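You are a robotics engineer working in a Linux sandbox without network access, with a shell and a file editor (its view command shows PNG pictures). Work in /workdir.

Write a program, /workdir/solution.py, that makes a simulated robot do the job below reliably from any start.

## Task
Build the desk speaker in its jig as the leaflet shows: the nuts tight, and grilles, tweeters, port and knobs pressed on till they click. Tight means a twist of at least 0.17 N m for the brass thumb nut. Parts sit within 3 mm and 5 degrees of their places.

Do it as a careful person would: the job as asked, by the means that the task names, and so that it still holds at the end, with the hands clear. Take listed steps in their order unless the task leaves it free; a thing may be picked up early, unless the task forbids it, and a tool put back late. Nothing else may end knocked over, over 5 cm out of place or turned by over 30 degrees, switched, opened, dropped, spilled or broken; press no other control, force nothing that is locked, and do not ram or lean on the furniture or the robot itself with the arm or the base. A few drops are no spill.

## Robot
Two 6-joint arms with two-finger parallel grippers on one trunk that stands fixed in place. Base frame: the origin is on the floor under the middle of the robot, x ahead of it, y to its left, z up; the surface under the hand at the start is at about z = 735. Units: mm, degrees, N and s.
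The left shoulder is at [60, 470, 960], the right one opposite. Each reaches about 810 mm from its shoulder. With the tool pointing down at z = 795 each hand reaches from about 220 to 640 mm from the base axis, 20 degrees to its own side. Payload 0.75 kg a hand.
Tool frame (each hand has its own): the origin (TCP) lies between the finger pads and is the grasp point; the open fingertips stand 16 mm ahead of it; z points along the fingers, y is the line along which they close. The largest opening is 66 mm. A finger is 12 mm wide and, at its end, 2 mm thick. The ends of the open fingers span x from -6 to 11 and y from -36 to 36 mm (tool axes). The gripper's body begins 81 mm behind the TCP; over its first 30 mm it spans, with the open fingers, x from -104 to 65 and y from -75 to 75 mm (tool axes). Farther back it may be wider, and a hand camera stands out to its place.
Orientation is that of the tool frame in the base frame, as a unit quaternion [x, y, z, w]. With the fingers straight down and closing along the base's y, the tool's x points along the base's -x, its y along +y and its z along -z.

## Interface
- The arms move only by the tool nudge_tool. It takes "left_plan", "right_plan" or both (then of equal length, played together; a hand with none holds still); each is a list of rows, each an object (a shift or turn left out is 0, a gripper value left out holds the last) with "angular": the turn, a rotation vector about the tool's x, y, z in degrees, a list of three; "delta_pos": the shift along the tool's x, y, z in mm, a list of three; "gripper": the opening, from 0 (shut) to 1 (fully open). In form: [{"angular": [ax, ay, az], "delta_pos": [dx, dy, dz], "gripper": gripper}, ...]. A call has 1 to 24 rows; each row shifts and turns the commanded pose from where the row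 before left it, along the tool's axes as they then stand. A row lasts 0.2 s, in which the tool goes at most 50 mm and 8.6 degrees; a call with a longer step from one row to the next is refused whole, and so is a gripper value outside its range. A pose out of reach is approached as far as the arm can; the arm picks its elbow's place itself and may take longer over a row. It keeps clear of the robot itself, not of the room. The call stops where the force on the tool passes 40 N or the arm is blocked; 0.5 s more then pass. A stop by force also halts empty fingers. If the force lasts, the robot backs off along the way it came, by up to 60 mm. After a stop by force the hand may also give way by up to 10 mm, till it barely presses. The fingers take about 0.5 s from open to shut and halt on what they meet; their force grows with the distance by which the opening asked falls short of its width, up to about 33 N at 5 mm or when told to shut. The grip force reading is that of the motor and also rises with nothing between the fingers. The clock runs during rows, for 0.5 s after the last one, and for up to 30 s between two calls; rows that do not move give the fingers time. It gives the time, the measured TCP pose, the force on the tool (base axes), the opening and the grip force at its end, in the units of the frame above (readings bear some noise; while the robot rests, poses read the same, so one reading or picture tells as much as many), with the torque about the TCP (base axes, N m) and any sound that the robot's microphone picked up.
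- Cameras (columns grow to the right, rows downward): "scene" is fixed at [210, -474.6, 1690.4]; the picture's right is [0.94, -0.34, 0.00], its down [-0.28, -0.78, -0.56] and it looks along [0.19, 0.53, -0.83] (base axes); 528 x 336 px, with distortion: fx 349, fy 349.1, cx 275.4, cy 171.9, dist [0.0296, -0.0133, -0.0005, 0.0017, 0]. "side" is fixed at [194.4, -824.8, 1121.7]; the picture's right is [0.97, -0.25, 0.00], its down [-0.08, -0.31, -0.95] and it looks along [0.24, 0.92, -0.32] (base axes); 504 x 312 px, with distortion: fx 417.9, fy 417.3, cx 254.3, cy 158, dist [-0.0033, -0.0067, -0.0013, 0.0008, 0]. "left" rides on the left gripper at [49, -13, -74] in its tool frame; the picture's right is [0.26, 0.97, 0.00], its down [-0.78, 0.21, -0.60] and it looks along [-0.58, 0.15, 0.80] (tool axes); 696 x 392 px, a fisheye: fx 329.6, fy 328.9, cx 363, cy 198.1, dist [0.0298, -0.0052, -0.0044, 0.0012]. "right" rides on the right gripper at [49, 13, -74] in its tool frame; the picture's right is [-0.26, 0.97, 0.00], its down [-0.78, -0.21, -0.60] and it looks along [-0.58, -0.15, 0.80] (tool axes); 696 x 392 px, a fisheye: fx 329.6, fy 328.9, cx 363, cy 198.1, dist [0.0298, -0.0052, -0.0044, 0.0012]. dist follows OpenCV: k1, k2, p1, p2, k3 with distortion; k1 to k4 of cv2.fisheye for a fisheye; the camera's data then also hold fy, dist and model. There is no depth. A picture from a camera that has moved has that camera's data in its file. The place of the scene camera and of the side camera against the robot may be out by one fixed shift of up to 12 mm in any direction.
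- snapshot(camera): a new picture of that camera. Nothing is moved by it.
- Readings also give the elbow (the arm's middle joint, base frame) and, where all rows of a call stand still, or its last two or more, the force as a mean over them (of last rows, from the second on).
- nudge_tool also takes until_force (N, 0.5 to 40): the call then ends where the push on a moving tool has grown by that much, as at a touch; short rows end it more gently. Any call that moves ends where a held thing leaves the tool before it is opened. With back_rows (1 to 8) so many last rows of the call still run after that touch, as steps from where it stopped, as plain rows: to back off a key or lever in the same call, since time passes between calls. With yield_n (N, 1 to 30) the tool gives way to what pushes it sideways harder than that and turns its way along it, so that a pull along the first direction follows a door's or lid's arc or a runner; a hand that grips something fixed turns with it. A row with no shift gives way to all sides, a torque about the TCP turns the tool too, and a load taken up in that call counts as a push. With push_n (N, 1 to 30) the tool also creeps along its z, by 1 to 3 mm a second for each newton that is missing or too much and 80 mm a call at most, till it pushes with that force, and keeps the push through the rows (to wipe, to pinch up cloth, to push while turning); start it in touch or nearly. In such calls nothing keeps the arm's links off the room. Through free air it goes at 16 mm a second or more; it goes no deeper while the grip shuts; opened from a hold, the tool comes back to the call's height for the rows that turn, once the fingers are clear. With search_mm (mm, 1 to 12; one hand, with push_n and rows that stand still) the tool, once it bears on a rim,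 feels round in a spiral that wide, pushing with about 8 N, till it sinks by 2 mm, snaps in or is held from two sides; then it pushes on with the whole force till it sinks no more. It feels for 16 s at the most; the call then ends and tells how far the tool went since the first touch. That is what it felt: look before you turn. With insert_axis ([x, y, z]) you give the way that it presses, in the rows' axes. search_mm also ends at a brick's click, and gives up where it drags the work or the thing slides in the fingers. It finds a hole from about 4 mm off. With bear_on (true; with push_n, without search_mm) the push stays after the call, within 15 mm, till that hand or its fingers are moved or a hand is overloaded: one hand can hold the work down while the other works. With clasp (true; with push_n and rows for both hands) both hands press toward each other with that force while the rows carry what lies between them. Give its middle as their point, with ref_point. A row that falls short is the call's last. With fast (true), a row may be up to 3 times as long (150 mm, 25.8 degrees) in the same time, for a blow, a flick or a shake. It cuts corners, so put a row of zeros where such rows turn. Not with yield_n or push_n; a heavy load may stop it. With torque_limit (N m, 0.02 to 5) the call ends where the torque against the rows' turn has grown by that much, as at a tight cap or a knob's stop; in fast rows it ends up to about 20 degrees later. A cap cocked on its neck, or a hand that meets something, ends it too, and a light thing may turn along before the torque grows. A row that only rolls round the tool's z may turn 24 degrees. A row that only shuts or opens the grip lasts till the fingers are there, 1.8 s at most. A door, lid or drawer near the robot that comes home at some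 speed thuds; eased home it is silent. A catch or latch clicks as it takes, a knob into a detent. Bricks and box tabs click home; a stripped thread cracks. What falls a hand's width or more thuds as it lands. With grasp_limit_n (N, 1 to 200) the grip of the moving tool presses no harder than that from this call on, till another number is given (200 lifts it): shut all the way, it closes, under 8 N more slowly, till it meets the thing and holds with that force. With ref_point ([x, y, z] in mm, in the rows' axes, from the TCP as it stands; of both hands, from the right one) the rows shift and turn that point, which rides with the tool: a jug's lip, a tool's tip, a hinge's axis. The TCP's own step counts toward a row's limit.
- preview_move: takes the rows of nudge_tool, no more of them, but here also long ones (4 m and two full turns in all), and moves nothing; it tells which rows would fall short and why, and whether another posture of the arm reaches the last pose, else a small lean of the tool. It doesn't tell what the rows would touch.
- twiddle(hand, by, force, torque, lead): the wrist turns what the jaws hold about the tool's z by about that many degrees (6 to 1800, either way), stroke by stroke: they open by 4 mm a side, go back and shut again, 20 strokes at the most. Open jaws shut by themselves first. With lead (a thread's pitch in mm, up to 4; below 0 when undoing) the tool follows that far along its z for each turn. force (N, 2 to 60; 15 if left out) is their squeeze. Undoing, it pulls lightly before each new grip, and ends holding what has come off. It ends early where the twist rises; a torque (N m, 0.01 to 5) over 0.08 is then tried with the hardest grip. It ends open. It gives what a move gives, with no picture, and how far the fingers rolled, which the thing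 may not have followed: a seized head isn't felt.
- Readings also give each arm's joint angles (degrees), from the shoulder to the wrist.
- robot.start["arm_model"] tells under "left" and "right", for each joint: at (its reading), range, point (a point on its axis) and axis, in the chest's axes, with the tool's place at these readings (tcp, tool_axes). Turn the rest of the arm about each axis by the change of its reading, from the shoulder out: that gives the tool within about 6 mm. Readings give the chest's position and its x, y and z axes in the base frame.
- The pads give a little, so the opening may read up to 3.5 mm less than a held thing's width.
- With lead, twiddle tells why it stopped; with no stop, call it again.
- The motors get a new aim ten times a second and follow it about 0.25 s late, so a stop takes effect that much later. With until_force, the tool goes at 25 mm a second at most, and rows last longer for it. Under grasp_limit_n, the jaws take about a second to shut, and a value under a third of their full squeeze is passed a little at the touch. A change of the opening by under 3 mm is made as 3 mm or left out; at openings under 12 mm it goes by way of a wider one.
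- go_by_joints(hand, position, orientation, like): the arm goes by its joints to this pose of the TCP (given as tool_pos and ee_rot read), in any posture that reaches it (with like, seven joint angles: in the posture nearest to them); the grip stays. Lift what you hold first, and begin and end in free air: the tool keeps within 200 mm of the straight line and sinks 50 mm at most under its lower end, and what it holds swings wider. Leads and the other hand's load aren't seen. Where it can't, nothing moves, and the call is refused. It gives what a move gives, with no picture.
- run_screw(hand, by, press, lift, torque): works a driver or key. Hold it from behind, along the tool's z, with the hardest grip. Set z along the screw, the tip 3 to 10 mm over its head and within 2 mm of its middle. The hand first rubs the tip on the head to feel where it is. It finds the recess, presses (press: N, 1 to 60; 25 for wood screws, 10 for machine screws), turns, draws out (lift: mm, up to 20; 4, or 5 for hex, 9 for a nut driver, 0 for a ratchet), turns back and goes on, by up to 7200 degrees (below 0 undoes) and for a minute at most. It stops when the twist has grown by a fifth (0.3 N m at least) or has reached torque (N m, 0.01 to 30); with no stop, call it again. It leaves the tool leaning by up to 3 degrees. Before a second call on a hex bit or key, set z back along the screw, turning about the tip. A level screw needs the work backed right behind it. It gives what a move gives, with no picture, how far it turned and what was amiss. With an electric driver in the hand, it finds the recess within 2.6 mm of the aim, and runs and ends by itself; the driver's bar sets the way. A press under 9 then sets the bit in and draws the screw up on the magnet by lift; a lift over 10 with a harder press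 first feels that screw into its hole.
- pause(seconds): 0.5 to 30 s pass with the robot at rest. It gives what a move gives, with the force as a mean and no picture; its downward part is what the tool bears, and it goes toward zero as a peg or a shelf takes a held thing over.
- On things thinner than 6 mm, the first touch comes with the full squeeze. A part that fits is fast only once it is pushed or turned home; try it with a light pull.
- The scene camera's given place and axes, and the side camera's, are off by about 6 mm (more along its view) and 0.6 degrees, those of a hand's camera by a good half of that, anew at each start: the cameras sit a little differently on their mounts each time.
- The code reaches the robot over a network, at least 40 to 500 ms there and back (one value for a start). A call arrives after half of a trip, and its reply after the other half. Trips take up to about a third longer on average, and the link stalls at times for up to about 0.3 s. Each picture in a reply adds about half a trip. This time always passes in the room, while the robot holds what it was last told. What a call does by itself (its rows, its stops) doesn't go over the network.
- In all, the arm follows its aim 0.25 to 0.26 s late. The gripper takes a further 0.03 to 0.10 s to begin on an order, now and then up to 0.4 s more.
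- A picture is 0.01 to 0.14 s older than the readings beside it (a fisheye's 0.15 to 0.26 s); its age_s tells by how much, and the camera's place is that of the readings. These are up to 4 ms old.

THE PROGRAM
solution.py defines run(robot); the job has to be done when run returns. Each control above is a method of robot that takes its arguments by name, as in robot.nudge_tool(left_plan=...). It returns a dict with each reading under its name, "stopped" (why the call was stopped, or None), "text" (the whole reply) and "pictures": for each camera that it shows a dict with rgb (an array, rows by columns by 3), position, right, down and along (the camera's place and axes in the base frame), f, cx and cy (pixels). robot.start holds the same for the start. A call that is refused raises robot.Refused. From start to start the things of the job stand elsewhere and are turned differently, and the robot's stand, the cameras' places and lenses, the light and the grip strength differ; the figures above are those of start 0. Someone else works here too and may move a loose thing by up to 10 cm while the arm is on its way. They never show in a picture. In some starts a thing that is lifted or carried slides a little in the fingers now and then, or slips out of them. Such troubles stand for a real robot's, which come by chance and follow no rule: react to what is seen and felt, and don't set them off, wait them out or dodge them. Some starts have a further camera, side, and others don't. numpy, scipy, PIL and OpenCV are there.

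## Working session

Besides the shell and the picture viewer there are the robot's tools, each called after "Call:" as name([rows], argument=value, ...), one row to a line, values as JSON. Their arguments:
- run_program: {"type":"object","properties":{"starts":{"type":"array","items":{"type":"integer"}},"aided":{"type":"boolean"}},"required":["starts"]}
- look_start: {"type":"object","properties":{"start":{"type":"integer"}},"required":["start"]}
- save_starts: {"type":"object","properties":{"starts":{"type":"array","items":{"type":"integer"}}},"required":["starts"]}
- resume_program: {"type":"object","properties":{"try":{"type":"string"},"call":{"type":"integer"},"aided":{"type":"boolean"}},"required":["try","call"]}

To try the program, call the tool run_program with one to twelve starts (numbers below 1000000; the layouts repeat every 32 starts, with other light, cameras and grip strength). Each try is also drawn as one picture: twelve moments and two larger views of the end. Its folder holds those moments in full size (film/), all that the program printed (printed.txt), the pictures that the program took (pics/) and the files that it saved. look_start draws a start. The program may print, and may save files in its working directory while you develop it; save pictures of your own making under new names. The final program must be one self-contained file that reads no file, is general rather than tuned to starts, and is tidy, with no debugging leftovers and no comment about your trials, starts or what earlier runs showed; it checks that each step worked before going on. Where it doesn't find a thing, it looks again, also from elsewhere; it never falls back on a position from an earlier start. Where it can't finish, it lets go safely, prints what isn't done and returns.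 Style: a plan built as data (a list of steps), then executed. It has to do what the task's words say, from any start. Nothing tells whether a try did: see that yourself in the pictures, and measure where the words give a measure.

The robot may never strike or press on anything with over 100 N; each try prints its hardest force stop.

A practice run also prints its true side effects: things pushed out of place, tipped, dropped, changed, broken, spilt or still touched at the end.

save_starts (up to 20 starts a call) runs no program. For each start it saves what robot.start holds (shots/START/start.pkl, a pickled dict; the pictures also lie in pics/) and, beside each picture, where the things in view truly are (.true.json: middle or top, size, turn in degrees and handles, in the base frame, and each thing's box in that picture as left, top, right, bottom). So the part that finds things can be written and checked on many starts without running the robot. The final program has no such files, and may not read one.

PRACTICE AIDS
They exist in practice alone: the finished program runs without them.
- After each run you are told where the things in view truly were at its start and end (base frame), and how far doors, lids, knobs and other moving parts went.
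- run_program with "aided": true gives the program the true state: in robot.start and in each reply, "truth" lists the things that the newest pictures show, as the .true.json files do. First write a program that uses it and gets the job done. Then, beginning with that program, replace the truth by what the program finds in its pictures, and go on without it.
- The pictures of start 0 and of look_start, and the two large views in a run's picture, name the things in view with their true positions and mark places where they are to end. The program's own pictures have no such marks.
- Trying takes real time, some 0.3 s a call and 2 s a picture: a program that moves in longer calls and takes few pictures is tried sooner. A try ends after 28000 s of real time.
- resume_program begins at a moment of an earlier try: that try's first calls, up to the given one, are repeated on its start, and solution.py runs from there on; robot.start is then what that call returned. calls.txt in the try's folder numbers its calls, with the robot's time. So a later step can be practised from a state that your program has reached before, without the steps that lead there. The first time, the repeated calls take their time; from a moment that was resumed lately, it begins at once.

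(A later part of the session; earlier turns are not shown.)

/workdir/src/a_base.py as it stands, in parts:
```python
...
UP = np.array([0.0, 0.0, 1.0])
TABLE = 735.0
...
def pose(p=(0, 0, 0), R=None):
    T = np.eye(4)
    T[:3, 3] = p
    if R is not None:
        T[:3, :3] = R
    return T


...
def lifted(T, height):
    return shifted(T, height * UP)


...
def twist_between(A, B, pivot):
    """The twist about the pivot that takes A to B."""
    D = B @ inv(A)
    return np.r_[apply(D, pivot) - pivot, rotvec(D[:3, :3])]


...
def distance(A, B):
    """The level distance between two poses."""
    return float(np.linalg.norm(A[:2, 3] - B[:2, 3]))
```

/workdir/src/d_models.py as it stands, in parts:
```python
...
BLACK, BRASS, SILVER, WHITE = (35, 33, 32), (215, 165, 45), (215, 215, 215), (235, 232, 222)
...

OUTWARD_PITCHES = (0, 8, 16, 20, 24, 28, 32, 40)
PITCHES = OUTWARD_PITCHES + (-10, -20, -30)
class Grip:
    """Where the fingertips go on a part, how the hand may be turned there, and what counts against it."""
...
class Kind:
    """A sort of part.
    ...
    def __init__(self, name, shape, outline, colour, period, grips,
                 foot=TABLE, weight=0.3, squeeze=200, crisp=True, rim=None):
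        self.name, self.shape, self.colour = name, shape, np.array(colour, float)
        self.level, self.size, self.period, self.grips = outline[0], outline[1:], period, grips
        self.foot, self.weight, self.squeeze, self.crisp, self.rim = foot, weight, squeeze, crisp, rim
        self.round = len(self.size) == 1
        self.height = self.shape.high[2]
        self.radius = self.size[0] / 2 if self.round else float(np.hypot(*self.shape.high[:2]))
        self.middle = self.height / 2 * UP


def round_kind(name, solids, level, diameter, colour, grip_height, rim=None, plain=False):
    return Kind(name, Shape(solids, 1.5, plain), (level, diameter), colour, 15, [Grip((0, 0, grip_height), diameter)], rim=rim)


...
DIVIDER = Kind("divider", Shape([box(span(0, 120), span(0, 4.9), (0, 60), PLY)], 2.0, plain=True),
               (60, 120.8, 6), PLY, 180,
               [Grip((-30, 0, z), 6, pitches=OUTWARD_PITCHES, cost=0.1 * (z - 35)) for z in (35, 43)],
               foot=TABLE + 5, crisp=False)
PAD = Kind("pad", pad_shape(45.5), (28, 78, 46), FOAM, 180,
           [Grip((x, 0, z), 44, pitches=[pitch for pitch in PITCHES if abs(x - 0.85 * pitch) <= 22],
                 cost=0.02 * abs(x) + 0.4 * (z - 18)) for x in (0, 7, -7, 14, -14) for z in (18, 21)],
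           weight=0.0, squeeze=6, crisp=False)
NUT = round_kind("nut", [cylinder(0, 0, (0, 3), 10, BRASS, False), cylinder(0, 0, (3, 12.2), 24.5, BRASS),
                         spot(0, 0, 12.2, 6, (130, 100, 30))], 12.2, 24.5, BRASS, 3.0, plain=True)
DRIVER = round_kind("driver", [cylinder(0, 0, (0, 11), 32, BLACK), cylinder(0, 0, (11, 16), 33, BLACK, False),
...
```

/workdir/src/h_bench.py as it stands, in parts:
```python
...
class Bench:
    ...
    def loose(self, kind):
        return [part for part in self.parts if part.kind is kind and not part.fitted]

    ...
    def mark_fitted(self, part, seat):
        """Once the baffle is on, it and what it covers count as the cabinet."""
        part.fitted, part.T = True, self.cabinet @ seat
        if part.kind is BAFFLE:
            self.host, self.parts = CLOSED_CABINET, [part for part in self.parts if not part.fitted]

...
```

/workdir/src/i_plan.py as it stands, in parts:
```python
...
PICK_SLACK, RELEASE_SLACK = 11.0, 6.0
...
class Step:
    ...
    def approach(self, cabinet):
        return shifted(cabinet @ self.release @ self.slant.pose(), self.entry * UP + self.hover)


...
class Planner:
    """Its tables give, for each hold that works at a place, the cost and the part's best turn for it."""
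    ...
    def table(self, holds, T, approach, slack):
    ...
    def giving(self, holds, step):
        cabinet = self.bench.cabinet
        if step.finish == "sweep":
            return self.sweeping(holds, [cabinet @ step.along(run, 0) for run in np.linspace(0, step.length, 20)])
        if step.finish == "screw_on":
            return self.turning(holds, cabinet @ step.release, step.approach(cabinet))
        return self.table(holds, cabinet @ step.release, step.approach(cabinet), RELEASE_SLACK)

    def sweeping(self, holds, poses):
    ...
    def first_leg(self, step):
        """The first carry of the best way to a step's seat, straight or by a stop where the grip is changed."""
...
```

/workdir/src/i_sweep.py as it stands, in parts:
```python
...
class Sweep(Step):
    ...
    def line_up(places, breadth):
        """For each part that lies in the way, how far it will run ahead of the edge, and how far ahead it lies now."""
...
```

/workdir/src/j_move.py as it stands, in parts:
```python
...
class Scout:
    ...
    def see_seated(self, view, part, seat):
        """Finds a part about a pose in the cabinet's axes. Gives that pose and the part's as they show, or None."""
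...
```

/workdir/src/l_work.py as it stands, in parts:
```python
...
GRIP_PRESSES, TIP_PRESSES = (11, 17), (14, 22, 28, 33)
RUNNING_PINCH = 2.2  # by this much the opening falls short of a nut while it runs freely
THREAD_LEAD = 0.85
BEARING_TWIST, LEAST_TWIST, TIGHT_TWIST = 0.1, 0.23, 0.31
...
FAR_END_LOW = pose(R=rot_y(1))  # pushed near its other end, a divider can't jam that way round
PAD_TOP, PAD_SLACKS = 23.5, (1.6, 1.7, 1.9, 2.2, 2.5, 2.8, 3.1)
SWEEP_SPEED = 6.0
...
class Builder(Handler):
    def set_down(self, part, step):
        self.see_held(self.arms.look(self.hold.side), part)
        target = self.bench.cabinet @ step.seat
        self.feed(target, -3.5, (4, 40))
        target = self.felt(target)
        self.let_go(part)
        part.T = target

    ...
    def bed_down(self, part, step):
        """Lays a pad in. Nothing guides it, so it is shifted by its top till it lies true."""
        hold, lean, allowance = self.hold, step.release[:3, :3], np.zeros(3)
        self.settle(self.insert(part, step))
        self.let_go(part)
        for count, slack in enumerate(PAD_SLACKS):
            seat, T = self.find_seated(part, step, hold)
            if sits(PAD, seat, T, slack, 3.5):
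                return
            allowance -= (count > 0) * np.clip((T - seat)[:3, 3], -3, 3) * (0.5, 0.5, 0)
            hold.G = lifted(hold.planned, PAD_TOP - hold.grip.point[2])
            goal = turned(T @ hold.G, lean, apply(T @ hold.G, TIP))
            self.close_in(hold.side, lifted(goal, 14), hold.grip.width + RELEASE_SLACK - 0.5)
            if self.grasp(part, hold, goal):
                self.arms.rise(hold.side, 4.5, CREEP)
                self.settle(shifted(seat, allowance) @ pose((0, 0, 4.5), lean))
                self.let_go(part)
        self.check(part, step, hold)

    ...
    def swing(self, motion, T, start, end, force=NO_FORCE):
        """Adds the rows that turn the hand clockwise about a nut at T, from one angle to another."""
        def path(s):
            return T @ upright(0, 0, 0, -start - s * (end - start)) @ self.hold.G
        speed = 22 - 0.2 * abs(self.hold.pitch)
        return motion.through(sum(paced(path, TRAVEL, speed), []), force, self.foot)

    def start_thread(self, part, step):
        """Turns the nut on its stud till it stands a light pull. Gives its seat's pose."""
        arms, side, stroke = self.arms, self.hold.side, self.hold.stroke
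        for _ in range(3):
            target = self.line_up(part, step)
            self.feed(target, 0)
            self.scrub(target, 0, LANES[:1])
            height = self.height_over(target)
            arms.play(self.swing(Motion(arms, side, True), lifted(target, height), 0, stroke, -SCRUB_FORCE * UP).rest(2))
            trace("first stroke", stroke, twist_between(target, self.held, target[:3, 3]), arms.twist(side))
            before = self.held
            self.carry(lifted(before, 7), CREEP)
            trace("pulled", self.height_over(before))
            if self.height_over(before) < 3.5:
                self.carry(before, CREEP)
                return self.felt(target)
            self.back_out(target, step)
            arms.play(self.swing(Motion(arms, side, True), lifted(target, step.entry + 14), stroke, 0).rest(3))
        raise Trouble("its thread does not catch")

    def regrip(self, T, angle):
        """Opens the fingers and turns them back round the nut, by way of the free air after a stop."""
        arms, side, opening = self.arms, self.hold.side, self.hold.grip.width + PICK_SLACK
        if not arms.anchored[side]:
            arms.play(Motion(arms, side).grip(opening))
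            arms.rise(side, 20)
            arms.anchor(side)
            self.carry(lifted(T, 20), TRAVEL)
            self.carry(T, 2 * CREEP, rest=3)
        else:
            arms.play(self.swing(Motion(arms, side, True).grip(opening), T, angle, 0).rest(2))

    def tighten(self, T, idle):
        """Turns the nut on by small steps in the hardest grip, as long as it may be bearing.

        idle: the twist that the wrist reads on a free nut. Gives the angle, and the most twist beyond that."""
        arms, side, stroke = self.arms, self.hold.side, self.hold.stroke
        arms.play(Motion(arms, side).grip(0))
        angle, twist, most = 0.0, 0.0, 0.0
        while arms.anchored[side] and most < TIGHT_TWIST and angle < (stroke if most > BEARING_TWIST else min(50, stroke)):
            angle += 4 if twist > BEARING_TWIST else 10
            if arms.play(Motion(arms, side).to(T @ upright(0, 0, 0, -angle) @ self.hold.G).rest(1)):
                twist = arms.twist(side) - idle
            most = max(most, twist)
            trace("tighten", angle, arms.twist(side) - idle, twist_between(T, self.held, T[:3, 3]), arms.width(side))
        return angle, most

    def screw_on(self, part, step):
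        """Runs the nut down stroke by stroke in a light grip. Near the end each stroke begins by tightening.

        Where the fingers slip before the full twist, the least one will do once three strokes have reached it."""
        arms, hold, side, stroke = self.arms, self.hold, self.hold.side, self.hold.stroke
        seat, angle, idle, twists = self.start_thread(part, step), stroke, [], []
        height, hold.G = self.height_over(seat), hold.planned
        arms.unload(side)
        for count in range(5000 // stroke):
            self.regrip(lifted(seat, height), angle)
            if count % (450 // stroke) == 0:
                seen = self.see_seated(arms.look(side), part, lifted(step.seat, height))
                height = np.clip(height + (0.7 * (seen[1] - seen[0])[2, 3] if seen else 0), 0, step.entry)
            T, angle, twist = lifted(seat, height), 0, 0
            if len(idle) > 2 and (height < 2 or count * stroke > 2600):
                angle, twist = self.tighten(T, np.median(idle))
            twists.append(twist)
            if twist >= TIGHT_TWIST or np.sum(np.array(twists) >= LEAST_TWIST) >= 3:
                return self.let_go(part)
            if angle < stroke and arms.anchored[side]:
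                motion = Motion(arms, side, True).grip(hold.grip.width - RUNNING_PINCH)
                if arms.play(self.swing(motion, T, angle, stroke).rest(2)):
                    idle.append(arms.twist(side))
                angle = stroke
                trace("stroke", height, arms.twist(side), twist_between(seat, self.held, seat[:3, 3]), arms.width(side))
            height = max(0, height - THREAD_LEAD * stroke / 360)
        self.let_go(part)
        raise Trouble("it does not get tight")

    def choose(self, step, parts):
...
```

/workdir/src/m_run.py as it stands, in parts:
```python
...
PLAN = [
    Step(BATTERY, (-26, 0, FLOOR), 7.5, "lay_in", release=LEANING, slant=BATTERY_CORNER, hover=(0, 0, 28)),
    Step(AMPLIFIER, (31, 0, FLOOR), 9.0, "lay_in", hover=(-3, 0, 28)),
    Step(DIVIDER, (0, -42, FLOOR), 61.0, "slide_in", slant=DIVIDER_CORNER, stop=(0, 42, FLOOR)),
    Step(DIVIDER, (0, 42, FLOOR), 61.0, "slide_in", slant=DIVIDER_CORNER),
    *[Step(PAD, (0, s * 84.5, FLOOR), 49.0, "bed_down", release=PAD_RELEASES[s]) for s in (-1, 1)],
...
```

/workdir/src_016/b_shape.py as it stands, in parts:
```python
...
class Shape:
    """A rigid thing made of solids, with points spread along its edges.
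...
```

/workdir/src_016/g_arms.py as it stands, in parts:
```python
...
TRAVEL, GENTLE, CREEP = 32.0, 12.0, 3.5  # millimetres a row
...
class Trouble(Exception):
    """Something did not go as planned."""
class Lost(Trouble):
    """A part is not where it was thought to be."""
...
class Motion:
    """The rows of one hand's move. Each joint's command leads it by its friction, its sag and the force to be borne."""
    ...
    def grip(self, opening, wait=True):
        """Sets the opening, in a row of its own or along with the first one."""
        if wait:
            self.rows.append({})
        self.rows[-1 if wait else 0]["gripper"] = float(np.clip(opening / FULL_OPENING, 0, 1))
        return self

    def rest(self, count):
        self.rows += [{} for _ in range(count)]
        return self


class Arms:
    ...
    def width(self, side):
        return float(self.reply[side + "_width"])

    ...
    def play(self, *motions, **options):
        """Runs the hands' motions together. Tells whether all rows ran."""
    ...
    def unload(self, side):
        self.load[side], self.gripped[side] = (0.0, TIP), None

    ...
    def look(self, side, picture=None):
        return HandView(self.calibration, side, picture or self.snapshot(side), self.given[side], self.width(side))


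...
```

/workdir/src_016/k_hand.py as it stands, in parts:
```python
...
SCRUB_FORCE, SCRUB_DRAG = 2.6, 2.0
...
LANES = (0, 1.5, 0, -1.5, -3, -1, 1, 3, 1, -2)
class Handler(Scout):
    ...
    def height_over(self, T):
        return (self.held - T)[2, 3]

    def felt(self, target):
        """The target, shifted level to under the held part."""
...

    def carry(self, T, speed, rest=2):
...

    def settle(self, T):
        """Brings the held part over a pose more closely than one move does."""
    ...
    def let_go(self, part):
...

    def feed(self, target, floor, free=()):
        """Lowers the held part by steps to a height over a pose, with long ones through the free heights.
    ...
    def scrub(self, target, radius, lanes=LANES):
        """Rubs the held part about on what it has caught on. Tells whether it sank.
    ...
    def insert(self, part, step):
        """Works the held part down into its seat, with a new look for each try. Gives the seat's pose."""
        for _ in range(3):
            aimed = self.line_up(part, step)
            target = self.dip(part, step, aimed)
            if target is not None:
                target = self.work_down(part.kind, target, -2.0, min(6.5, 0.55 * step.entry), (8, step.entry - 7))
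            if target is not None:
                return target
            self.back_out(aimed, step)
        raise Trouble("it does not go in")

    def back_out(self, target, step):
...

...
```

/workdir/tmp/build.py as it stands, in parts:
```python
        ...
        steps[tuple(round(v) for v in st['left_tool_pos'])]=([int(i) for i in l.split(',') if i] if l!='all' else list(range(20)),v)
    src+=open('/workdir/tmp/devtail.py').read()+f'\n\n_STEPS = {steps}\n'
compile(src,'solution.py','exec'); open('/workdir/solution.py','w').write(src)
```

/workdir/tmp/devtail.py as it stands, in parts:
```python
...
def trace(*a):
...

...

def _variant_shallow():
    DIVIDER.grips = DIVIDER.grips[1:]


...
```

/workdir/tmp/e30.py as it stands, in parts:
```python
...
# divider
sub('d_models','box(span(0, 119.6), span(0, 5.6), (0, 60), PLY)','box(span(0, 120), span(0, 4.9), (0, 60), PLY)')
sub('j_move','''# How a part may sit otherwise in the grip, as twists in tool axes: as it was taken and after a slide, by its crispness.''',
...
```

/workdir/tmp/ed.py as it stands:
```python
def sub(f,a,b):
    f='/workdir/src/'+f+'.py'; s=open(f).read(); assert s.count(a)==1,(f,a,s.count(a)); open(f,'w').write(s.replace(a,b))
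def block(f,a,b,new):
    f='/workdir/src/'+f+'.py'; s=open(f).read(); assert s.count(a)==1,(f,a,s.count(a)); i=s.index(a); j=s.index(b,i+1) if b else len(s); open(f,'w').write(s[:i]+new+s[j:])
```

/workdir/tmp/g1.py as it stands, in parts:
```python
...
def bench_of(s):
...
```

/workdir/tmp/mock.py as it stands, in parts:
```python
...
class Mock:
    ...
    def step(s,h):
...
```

```bash
cd /workdir/tmp; cat > e1.py <<'E'
exec(open('ed.py').read())
block('l_work','    def start_thread(self, part, step):','    def regrip(','''    def drop_on(self, step, target):
        """Lets the nut fall the last bit: one that is held jolts the cabinet as the stud centres it."""
        arms, hold = self.arms, self.hold
        self.settle(lifted(target, step.entry + 2.5))
        arms.unload(hold.side)
        arms.play(Motion(arms, hold.side).grip(hold.grip.width + 3.5))
        hold.G = hold.planned
        self.carry(lifted(target, THREAD_BEGINS), CREEP)
        arms.play(Motion(arms, hold.side).grip(0))
        trace("dropped", twist_between(target, self.held, target[:3, 3]), arms.width(hold.side))

    def start_thread(self, part, step):
        """Sets the nut on its stud, rubs it about in case it stands on the top, and turns it. Gives its seat's pose."""
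        arms, side = self.arms, self.hold.side
        target = self.line_up(part, step)
        self.drop_on(step, target)
        self.scrub(target, 0, LANES[:4])
        T = lifted(self.felt(target), self.height_over(target))
        arms.play(self.swing(Motion(arms, side, True), T, 0, self.hold.stroke, -SCRUB_FORCE * UP).rest(2))
        trace("first stroke", self.hold.stroke, twist_between(target, self.held, target[:3, 3]), arms.twist(side))
        return self.felt(target)

''')
sub('l_work','''        arms.play(Motion(arms, side).grip(0))
        angle, twist, most''','''        for squeeze in (NUT.squeeze, FULL_SQUEEZE):
            arms.play(Motion(arms, side).grip(0), grasp_limit_n=squeeze)
        angle, twist, most''')
block('l_work','''        for count in range(5000 // stroke):''','''        self.let_go(part)
        raise Trouble("it does not get tight")''','''        for count in range(5000 // stroke):
            self.regrip(lifted(seat, height), angle)
            if count % (450 // stroke) == 0:
                height += self.nut_rise(part, lifted(step.seat, height))
            T, angle, twist = lifted(seat, np.clip(height, 0, step.entry)), 0, 0
            if len(idle) > 2 and (height < 2 or count * stroke > 2600):
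                angle, twist = self.tighten(T, np.median(idle))
            twists.append(twist)
            if twist >= TIGHT_TWIST or np.sum(np.array(twists) >= LEAST_TWIST) >= 3:
                return self.let_go(part)
            if angle < stroke and arms.anchored[side]:
                motion = self.swing(Motion(arms, side, True).grip(0), T, angle, stroke, -SCRUB_FORCE * UP * (height > 5))
                if arms.play(motion.rest(2), grasp_limit_n=NUT.squeeze):
                    idle.append(arms.twist(side))
                angle = stroke
                trace("stroke", height, arms.twist(side), twist_between(seat, self.held, seat[:3, 3]), arms.width(side))
            if arms.width(side) < 0.6 * hold.grip.width:
                self.let_go(part)
                raise Lost("it is not on its stud")
            height = max(0, height - THREAD_LEAD * stroke / 360)
''')
sub('l_work','''    def screw_on(self, part, step):''','''    def nut_rise(self, part, seat):
        """How much higher than thought the nut stands on its stud, as far as one picture is to be believed."""
        seen = self.see_seated(self.arms.look(self.hold.side), part, seat)
        if seen and distance(*seen) > 7:
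            self.let_go(part)
            raise Lost("it has fallen off its stud")
        return 0.7 * (seen[1] - seen[0])[2, 3] if seen else 0

    def screw_on(self, part, step):''')
sub('l_work','''RUNNING_PINCH = 2.2  # by this much the opening falls short of a nut while it runs freely
THREAD_LEAD = 0.85''','''THREAD_LEAD, THREAD_BEGINS = 0.85, 6.1''')
sub('d_models','''foot=TABLE, weight=0.3, squeeze=200,''','''foot=TABLE, weight=0.3, squeeze=FULL_SQUEEZE,''')
sub('d_models','''OUTWARD_PITCHES = (0, 8''','''FULL_SQUEEZE, LIGHT_SQUEEZE = 200, 6
OUTWARD_PITCHES = (0, 8''')
sub('d_models','''def round_kind(name, solids, level, diameter, colour, grip_height, rim=None, plain=False):
    return Kind(name, Shape(solids, 1.5, plain), (level, diameter), colour, 15, [Grip((0, 0, grip_height), diameter)], rim=rim)''',
'''def round_kind(name, solids, level, diameter, colour, grip_height, plain=False, **more):
    return Kind(name, Shape(solids, 1.5, plain), (level, diameter), colour, 15, [Grip((0, 0, grip_height), diameter)], **more)''')
sub('d_models','12.2, 24.5, BRASS, 3.0, plain=True)','12.2, 24.5, BRASS, 3.0, plain=True, squeeze=LIGHT_SQUEEZE)')
sub('d_models','weight=0.0, squeeze=6,','weight=0.0, squeeze=LIGHT_SQUEEZE,')
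s=open('devtail.py').read()
s=s.replace('def _variant_shallow():\n    DIVIDER.grips = DIVIDER.grips[1:]\n','''def _variant_feed():
    def drop_on(self, step, target):
        self.settle(lifted(target, step.entry + 2.5))
        self.feed(target, 3.0)
        trace("dropped", twist_between(target, self.held, target[:3, 3]), self.arms.width(self.hold.side))
    Builder.drop_on = drop_on
''')
open('devtail.py','w').write(s)
E
python e1.py; grep -n "def distance" -A3 ../src/a_base.py; cat ../src/i_sweep.py
```

```text
100:def distance(A, B):
101-    """The level distance between two poses."""
102-    return float(np.linalg.norm(A[:2, 3] - B[:2, 3]))
103-


# ---------------------------------------------------------------------------------------------
# Getting at awkward parts. The fingers can't get down behind the cabinet, but the amplifier's board can
# ---------------------------------------------------------------------------------------------

LANE = (92.0, 154.0)  # between the jig and the stands, in the cabinet's axes
LANE_END = 195.0
SWEEP_GAP, SWEEP_HEIGHT = 10.0, 4.5
SWEEP_LEAN, LEAN_RUN = 8.0, 80.0
HARD_TO_TAKE = 8.0
RAIL, BAFFLE_SHIFT, BAFFLE_TIP = 46.0, 65.0, 7.6


def footprint(kind, T):
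    """The middle of a part and its half sizes along the level axes."""
    half = np.full(2, kind.radius) if kind.round else np.abs(T[:2, :2]) @ kind.size / 2
    return T[:2, 3], half


class Sweep(Step):
    """A push along the lane, one way or the other, with one of the amplifier's edges leading.

    It begins leaning toward the shoulder at the lane's end, which lends that arm some reach.
    loads: the parts that it takes along, each with the pose that it should end at."""

    def __init__(self, bench, target, way, yaw):
        places = {part: footprint(part.kind, inv(bench.cabinet) @ part.T) for part in bench.parts}
        (x, y), (_, reach) = places[target]
        _, (breadth, depth) = footprint(AMPLIFIER, upright(0, 0, 0, yaw))
        x, front = np.clip(x, LANE[0] + breadth, LANE[1] - breadth), way * y - reach - SWEEP_GAP
        seat = upright(x, way * (front - depth), TABLE - CABINET_FOOT, yaw)
        out = unit(apply(inv(bench.cabinet @ seat), SHOULDER[SIDES[way < 0]]) * (-1, -1, 0))
        self.lean = Slant(-np.sign(out) * AMPLIFIER.shape.high, SWEEP_LEAN * np.cross(out, UP), (0, 0, 0))
        super().__init__(AMPLIFIER, seat, finish="sweep", release=self.lean, hover=(0, 0, RIM + 6))
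        self.way, self.length = way, 0.0
        leads = self.line_up({part: (middle * (1, way) - (x, front), half) for part, (middle, half) in places.items()
                              if part.kind.foot == TABLE and part.kind is not AMPLIFIER}, breadth)
        relief = bench.relief(*leads)
        outline = np.array([(a, b, SWEEP_HEIGHT) for a in np.linspace(-1, 1, 25) * breadth for b in np.linspace(-1, 1, 25) * depth])
        for length in np.arange(0, LANE_END - front - reach, 3.0):
            noses = [(places[part][0][0] + s * places[part][1][0], way * (front + length + lead + places[part][1][1] + 5), 8)
                     for part, (lead, ahead) in leads.items() if length + lead > ahead for s in np.linspace(-0.7, 0.7, 15)]
            points = np.vstack([outline + (x, way * (front - depth + length), 0), *noses])
            if relief.depths(apply(bench.cabinet, points))[0] > 0:
                break
            self.length = length
        self.loads = {part: shifted(part.T, (self.length + lead - ahead) * way * bench.cabinet[:3, 1])
                      for part, (lead, ahead) in leads.items() if self.length + lead > ahead}

    @staticmethod
    def line_up(places, breadth):
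        """For each part that lies in the way, how far it will run ahead of the edge, and how far ahead it lies now."""
        leads = {}
        for part, ((x, ahead), (_, reach)) in sorted(places.items(), key=lambda item: item[1][0][1]):
            if abs(x) < breadth - 5 and reach < ahead:
                behind = [lead + np.sqrt(max(0, (reach + places[other][1][1]) ** 2 - (x - places[other][0][0]) ** 2))
                          for other, (lead, _) in leads.items()]
                leads[part] = max([reach] + behind), ahead
        return leads

    def along(self, run, height):
        return shifted(self.seat @ self.lean.pose(max(0, 1 - run / LEAN_RUN)), np.array([0, self.way * run, height]))


def best_sweep(bench, plan):
    """The sweep that does most for the parts that will be hard to take, or None."""
    @cache
    def planner(part):
        return Planner(bench.foreseen(part, plan), part)

    @cache
    def gain(part, x, y):
        return planner(part).hardship(part.T) - planner(part).hardship(pose((x, y, TABLE), part.T[:3, :3]))

    local = {part: apply(inv(bench.cabinet), part.T[:3, 3]) for part in bench.parts if part.kind is not AMPLIFIER}
    stranded = [part for part, (x, y, _) in local.items() if LANE[0] < x and abs(y) < LANE_END
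                and planner(part).hardship(part.T) > HARD_TO_TAKE]
    options = []
    for part, way, yaw, amplifier in product(stranded, SIGNS, range(0, 360, 90), bench.loose(AMPLIFIER)):
        sweep = Sweep(bench, part, way, yaw)
        worth = sum(gain(load, *T[:2, 3].round()) - 3 for load, T in sweep.loads.items())
        if worth > 0:
            options.append((Planner(bench, amplifier).first_leg(sweep).cost - worth, sweep))
    cost, sweep = min(options, key=lambda option: option[0], default=(np.inf, None))
    return sweep if cost < np.inf else None


def uncovering(bench):
    """Where the battery lies under the baffle, the step that shifts that on its rest till its far end is on the table."""
    rest = next((T for shape, T in bench.fixtures if shape is REST), None)
    if rest is None:
        return None
    away = unit((rest - bench.cabinet)[:3, 3] * (0, 1, 0))
    T = turned(shifted(rest, BAFFLE_SHIFT * away), rot(BAFFLE_TIP * np.cross(UP, away)), rest[:3, 3] + RAIL * away)
    for battery in bench.loose(BATTERY):
        after = bench.foreseen(battery, ())
        after.loose(BAFFLE)[0].T = T
        if Planner(bench, battery).hardship(battery.T) - Planner(after, battery).hardship(battery.T) < HARD_TO_TAKE:
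            return None
    return Step(BAFFLE, inv(bench.cabinet) @ T, hover=(0, 0, 14))
```

```bash
cd /workdir/tmp; cat > e2.py <<'E'
exec(open('ed.py').read())
sub('k_hand','''            if target is not None:
                return target
            self.back_out(aimed, step)''','''            if target is not None:
                return aimed
            self.back_out(aimed, step)''')
sub('k_hand',"with a new look for each try. Gives the seat's pose.","with a new look for each try. Gives the seat's pose as seen.")
sub('l_work','PAD_TOP, PAD_SLACKS = 23.5, (1.6, 1.7, 1.9, 2.2, 2.5, 2.8, 3.1)','PAD_TOP, PAD_GAP, PAD_SLACKS = 23.5, 49.5, (1.2, 1.3, 1.5, 1.7, 2.0, 2.4, 2.8)')
sub('l_work','''        self.settle(self.insert(part, step))
''','''        cramped = np.clip((hold.pitch - 14) / 10, 0, 1)  # slanting fingers are wider between the walls
        self.settle(self.insert(part, step))
''')
sub('l_work','PAD_TOP - hold.grip.point[2])','PAD_TOP + cramped - hold.grip.point[2])')
sub('l_work','hold.grip.width + RELEASE_SLACK - 0.5)','PAD_GAP - 1.5 * cramped)')
sub('i_plan','''        return self.table(holds, cabinet @ step.release, step.approach(cabinet), RELEASE_SLACK)
''','''        table = self.table(holds, cabinet @ step.release, step.approach(cabinet), RELEASE_SLACK)
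        if step.finish == "bed_down":
            return {hold: (cost + max(0, hold.pitch - 14), turn) for hold, (cost, turn) in table.items()}
        return table
''')
E
python e2.py; python build.py; cat g1.py; cat g2.py
```

```text
from hdb import *
LAY=pickle.load(open('lay.pkl','rb'))
def bench_of(s):
    W,C=LAY[s]; cal=Calibration(); cal.x[24:]=*C[:2,3],0; b=Bench(cal)
    D=[T for n,T in W if n=='divider']
    b.add(FULL_RACK,upright(*(D[0][:2,3]+D[1][:2,3])/2,DIVIDER.foot,yaw_of(D[0])))
    for n,T in W:
        if n!='divider': b.add(KINDS[n],upright(*T[:2,3],KINDS[n].foot,yaw_of(T)))
    return b
def advance(b,part):
    """the bench when the part is needed, as the last of its kind"""
    import copy
    c=Bench(b.calibration); c.fixtures=b.fixtures; c.parts=[p if p is part else Part(p.kind,p.T) for p in b.parts]
    last=max(i for i,st in enumerate(PLAN) if st.kind is part.kind)
    for st in PLAN[:last]:
        o=[p for p in c.loose(st.kind) if p is not part]
        if o: c.mark_fitted(o[0],st.seat)
    return c
def ease(P,T):
    holds=[Hold(s,g,t) for s in SIDES for g in P.kind.grips for t in g.turns]; tb=P.taking(holds,T)
    if not tb: return np.inf,None
    h=min(tb,key=lambda h:tb[h][0]); U=T@tb[h][1]@h.G
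    return tb[h][0],(h.side[0],h.pitch,int(yaw_and_tilt(U)[0]),np.round(P.relief.depths(apply(U,P.points[h.side,PICK_SLACK]))).astype(int).tolist())
if __name__=='__main__':
  for s in map(int,sys.argv[1:]):
    b=bench_of(s); C=b.cabinet
    for p in b.parts:
        d=(p.T-C)[:2,3]
        if p.kind in(DIVIDER,PAD,BAFFLE): continue
        P=Planner(advance(b,p),p); c,h=ease(P,p.T)
        if c>4.5:
            print(s,C[:2,3].astype(int),p.kind.name,d.astype(int),'cost %.1f'%c,h)
            if d[0]>70:
                print('      ',' '.join('%d:%.0f'%(y,min(99,ease(P,shifted(p.T,np.array([max(0,94+min(p.kind.size)/2-d[0]),y-d[1],0])))[0])) for y in (-220,-200,-180,-160,-140,-120,80,100,120,140,160,180)))
from g1 import *
import dev
dev.trace=lambda *a:None
for s in map(int,sys.argv[1:]):
    b=bench_of(s); C=b.cabinet; t=time.time()
    for k in range(4):
        sw=best_sweep(b,PLAN)
        if not sw: break
        amp=b.loose(AMPLIFIER)[0]; P=Planner(b,amp); leg=P.first_leg(sw); relay=''
        if leg.step is not sw:
            amp.T=C@leg.step.seat; relay='relay'; P=Planner(b,amp); leg=P.first_leg(sw)
        h=leg.hold; U=[C@sw.along(x,SWEEP_HEIGHT)@h.G for x in np.linspace(0,sw.length,30)]; Q=np.array([joints_of(h.side,u) for u in U])
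        print(s,C[:2,3].astype(int),'way',sw.way,'yaw %.0f'%yaw_of(sw.seat),sw.seat[:2,3].round(),'len',sw.length,[(p.kind.name,(T-C)[:2,3].round().tolist()) for p,T in sw.loads.items()],relay,'cost %.1f'%leg.cost,h.side,h.grip.width,'p',h.pitch,'hyaw %.0f'%yaw_and_tilt(U[0])[0],'str %.0f'%max(stretch(h.side,u) for u in U),np.max([P.relief.depths(apply(u,hand_points(h.side,h.grip.width))) for u in U],0).round(),"bend %.0f lift %.0f"%(Q[:,4].min(),Q[:,1].max()),"pickyaw %.0f"%yaw_and_tilt(amp.T@h.G)[0],amp.T[:2,3].round())
        for p,T in sw.loads.items(): p.T=T
    hard=[(p.kind.name,(p.T-C)[:2,3].round().tolist(),round(c,1)) for p in b.parts if p.kind not in(DIVIDER,PAD,BAFFLE) and (p.T-C)[0,3]>60 for c in [Planner(b.foreseen(p,PLAN),p).hardship(p.T)] if c>4]
    print(s,'   %.0fs'%(time.time()-t),'left hard',hard)
```

```bash
cd /workdir/tmp; cat > g3.py <<'E'
from g1 import *
import dev
dev.trace=lambda *a:None
for s in map(int,sys.argv[1:]):
    b=bench_of(s); C=b.cabinet; out=[]
    for st in PLAN[:4]: b.mark_fitted(b.loose(st.kind)[0],st.seat)
    for st in PLAN[4:6]:
        p,leg=min(((p,Planner(b,p).first_leg(st)) for p in b.loose(PAD)),key=lambda pl:pl[1].cost+distance(pl[0].T,C@st.seat)/300)
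        t='%.1f %s p%d'%(leg.cost,leg.hold.side[0],leg.hold.pitch)
        if leg.step is not st:
            p.T=C@leg.step.seat; leg=Planner(b,p).first_leg(st); t+=' -> %s p%d'%(leg.hold.side[0],leg.hold.pitch)
        out.append(t+' x%d z%d'%(leg.hold.grip.point[0],leg.hold.grip.point[2])); b.mark_fitted(p,st.seat)
    print(s,C[:2,3].astype(int),out,flush=True)
E
(python g3.py 23 16 18 3 1 7 11 14 & python g3.py 20 0 31 5 6 2 19 13 24; wait)
```

```text
23 [430  80] ['6.3 l p8 x-14 z18', '1.8 l p0 x0 z18']
20 [480  80] ['10.2 l p0 -> r p8 x-14 z18', '2.3 l p0 x0 z18']
0 [480 130] ['4.4 l p8 x-14 z18', '1.7 l p0 x0 z18']
31 [480 130] ['4.3 l p8 x-14 z18', '2.0 l p0 x0 z18']
16 [480 -70] ['6.9 l p0 -> r p0 x0 z18', '4.1 l p8 x-14 z18']
5 [530  30] ['9.9 l p0 -> r p8 x-14 z18', '2.0 l p0 x-7 z18']
18 [480 -20] ['7.9 l p0 -> r p8 x0 z18', '1.8 l p0 x0 z18']
6 [530  30] ['10.1 l p0 -> r p8 x-14 z18', '2.3 l p0 x-14 z18']
3 [480  30] ['7.2 l p0 -> r p0 x-7 z18', '2.3 l p0 x0 z18']
2 [530  80] ['24.0 l p0 -> r p24 x0 z18', '2.0 l p0 x0 z18']
19 [530  80] ['24.0 l p0 -> r p24 x0 z18', '1.8 l p0 x0 z18']
1 [480  80] ['10.1 l p0 -> r p8 x-14 z18', '2.2 l p0 x0 z18']
13 [530 130] ['12.5 l p-20 x0 z21', '2.1 l p0 x0 z18']
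24 [530 130] ['13.5 l p-20 x0 z21', '1.7 l p0 x0 z18']
7 [480  80] ['10.2 l p0 -> r p8 x-14 z18', '2.0 l p0 x-7 z18']
11 [480  80] ['10.1 l p0 -> r p8 x-14 z18', '2.3 l p0 x0 z18']
14 [480  80] ['10.1 l p0 -> r p8 x-14 z18', '2.0 l p0 x-7 z18']
```

```bash
cd /workdir/tmp; cat > e2.py <<'E'
exec(open('ed.py').read())
sub('l_work','np.clip((hold.pitch - 14) / 10, 0, 1)','np.clip((abs(hold.pitch) - 14) / 10, 0, 1)')
sub('i_plan','max(0, hold.pitch - 14)','max(0, abs(hold.pitch) - 14)')
E
python e2.py; python build.py; (python g3.py 13 24 & timeout 500 python mock.py 11 4,6,7 | tail -5; wait); grep -v "^[0-9]* [0-9]*s \(places\|kind\|calibr\|host\|held\)" /tmp/mock/trace.txt | tail -70 | cut -c1-170
```

```text
13 [530 130] ['18.3 l p24 x0 z18', '2.1 l p0 x0 z18']
24 [530 130] ['18.4 l p24 x0 z18', '1.7 l p0 x0 z18']
the nut could not be brought to its place
robot 862 s, real 170 s, 445 calls
pad [ -1.36 -86.29   8.8 ] -179.9 0.0
baffle [ 0.27 -0.45 69.7 ] 0.1 0.0
nut [-49.14 119.34  78.7 ] 86.5 0.0
354 689s seated nut 0.99 96 0.99 [0.36 -0.19 -6.79 -0.09 0.12 0.00]
355 693s stroke 2.15 0.30 [0.08 0.01 2.71 -0.10 -0.15 135.1] 0.00
356 695s LOST nut it is not on its stud
359 702s look for nut [430.5 199.8 815.6] True [430.9 199.3 812.6]
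359 702s LEG nut 3.29 screw_on left 0 225 [430.9 199.3 812.6] -30.00 [430.4 199.9 813.0] 75.02
361 704s sight nut 0.99 97 0.99 [-0.18 0.17 0.47 0.04 0.06 -0.00]
363 707s sight nut 1.00 97 1.00 [-0.10 0.09 -0.00 -0.05 -0.01 0.00]
364 709s down [-0.29 -0.18 -0.86]
365 710s shut 23.50 0 [-0.29 -0.18 -0.86]
368 716s line up [0.15 0.22 -15.6 -0.02 -0.18 0.09]
370 718s line up [-0.33 0.13 -0.61 0.12 0.10 0.09]
371 720s settle [0.32 -0.23 0.84 -0.08 -0.07 0.01]
374 723s dropped [0.39 -0.09 6.87 -0.07 -0.06 0.03] 23.50
375 725s lean [0.39 -0.09 6.87 -0.07 -0.06 0.03]
376 727s SAID nudge_tool None snap
376 727s scrub 0 0.16 0.37 6.87 [-0.07 -0.06 0.03]
377 730s SAID nudge_tool None snap
377 730s scrub 1.50 0.16 0.37 6.87 [-0.07 -0.06 0.03]
378 732s scrub 0 0.16 0.37 6.87 [-0.07 -0.06 0.03]
379 735s scrub -1.50 0.16 0.37 6.87 [-0.07 -0.06 0.03]
380 738s first stroke 225 [0.87 -0.31 10.8 0.71 -0.22 -180.0] 0.02
382 742s seated nut 1.00 97 1.00 [1.02 0.01 -10.7 -0.11 0.16 0.00]
383 746s stroke 3.34 0.10 [-0.14 -0.16 2.78 0.01 -0.22 135.0] 0.00
384 748s LOST nut it is not on its stud
387 754s look for nut [430.9 199.4 815.7] True [431.4 199.4 812.7]
387 754s LEG nut 3.29 screw_on left 0 225 [431.4 199.4 812.7] -30.00 [430.4 199.9 813.0] 75.02
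389 756s sight nut 1.00 98 1.00 [-0.07 0.14 0.23 0.13 0.06 0.00]
391 759s sight nut 1.00 96 1.00 [-0.11 0.06 0.05 -0.10 -0.01 -0.00]
392 761s down [-0.27 -0.17 -0.87]
393 762s shut 23.50 0 [-0.27 -0.17 -0.87]
396 768s line up [-0.01 0.20 -15.8 -0.03 -0.10 0.10]
398 770s line up [-0.21 0.28 -0.80 0.05 0.06 0.06]
399 772s settle [0.23 -0.27 0.79 -0.04 -0.05 -0.06]
402 776s dropped [0.29 -0.21 6.89 -0.09 -0.08 0.03] 23.50
403 777s lean [0.29 -0.21 6.89 -0.09 -0.08 0.03]
404 779s SAID nudge_tool None snap
404 779s scrub 0 0.00 0.36 6.89 [-0.09 -0.08 0.03]
405 782s SAID nudge_tool None snap
405 782s scrub 1.50 0.00 0.36 6.89 [-0.09 -0.08 0.03]
406 784s SAID nudge_tool None snap
406 784s scrub 0 0.00 0.36 6.89 [-0.09 -0.08 0.03]
407 787s scrub -1.50 0.00 0.36 6.89 [-0.09 -0.08 0.03]
408 790s SAID nudge_tool None snap
408 790s first stroke 225 [0.63 -0.33 10.8 0.74 -0.23 -180.0] 0.30
410 794s seated nut 1.00 97 1.00 [0.81 -0.05 -10.8 -0.15 -0.25 -0.00]
411 798s stroke 3.21 0.02 [-0.11 -0.15 2.74 -0.06 -0.16 135.0] 0.00
412 800s LOST nut it is not on its stud
415 806s look for nut [430.7 199.4 815.6] True [431.3 199.4 812.6]
415 806s LEG nut 3.29 screw_on left 0 225 [431.3 199.4 812.6] -30.00 [430.4 199.9 813.0] 75.02
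417 809s sight nut 0.98 96 0.98 [-0.08 0.16 0.27 0.09 0.10 0.00]
419 811s sight nut 1.00 97 1.00 [-0.14 0.11 0.15 -0.00 -0.01 -0.00]
420 813s down [-0.35 -0.15 -0.86]
421 814s shut 23.50 0 [-0.35 -0.15 -0.86]
424 820s line up [0.15 0.04 -15.7 -0.13 -0.12 0.07]
426 822s line up [-0.29 0.23 -0.72 0.13 0.07 0.08]
427 824s settle [0.33 -0.12 0.83 -0.09 -0.06 0.00]
430 828s dropped [0.31 -0.18 6.89 -0.09 -0.09 -0.02] 23.50
431 829s lean [0.31 -0.18 6.89 -0.09 -0.09 -0.02]
432 832s scrub 0 0.04 0.35 6.89 [-0.09 -0.09 -0.02]
433 834s SAID nudge_tool None snap
433 834s scrub 1.50 0.04 0.35 6.89 [-0.09 -0.09 -0.02]
434 837s scrub 0 0.04 0.35 6.89 [-0.09 -0.09 -0.02]
435 839s scrub -1.50 0.04 0.35 6.89 [-0.09 -0.09 -0.02]
436 843s SAID nudge_tool None snap
436 843s first stroke 225 [0.65 -0.40 10.8 0.86 -0.06 -180.0] 0.10
438 846s seated nut 1.00 97 1.00 [0.69 -0.15 -10.9 -0.23 0.08 -0.00]
439 850s stroke 3.19 0.30 [-0.09 -0.16 2.72 -0.13 -0.29 135.0] 0.00
440 852s LOST nut it is not on its stud
443 859s look for nut [430.7 199.4 815.6] True [431.2 199.3 812.6]
443 859s FAILED nut the nut could not be brought to its place
```

```bash
cd /workdir/tmp; python build.py 0:4,6,7,9:short 6:4,6,7,9:short:feed 7:4,6,7,9:short 11:4,6,7,9:short:feed 12:4,6,7,9:short 15:4,6,7,9:short:feed 21:4,6,7,9:short 26:1,4,6,7:short:feed 14:0,4,6,7:short 19:0,2,4,6,7:short:feed 13:2,4,6,7:short 2:2,4,6,7:short:feed; tail -3 ../solution.py | cut -c1-300
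```

```text
_STEPS = {(365, 202, 1014): ([4, 6, 7, 9], ['short']), (328, 129, 995): ([4, 6, 7, 9], ['short', 'feed']), (342, 87, 1017): ([4, 6, 7, 9], ['short']), (270, 102, 1069): ([4, 6, 7, 9], ['short', 'feed']), (351, -1, 963): ([4, 6, 7, 9], ['short']), (263, 121, 1091): ([4, 6, 7, 9], ['short', 'feed']), 
```

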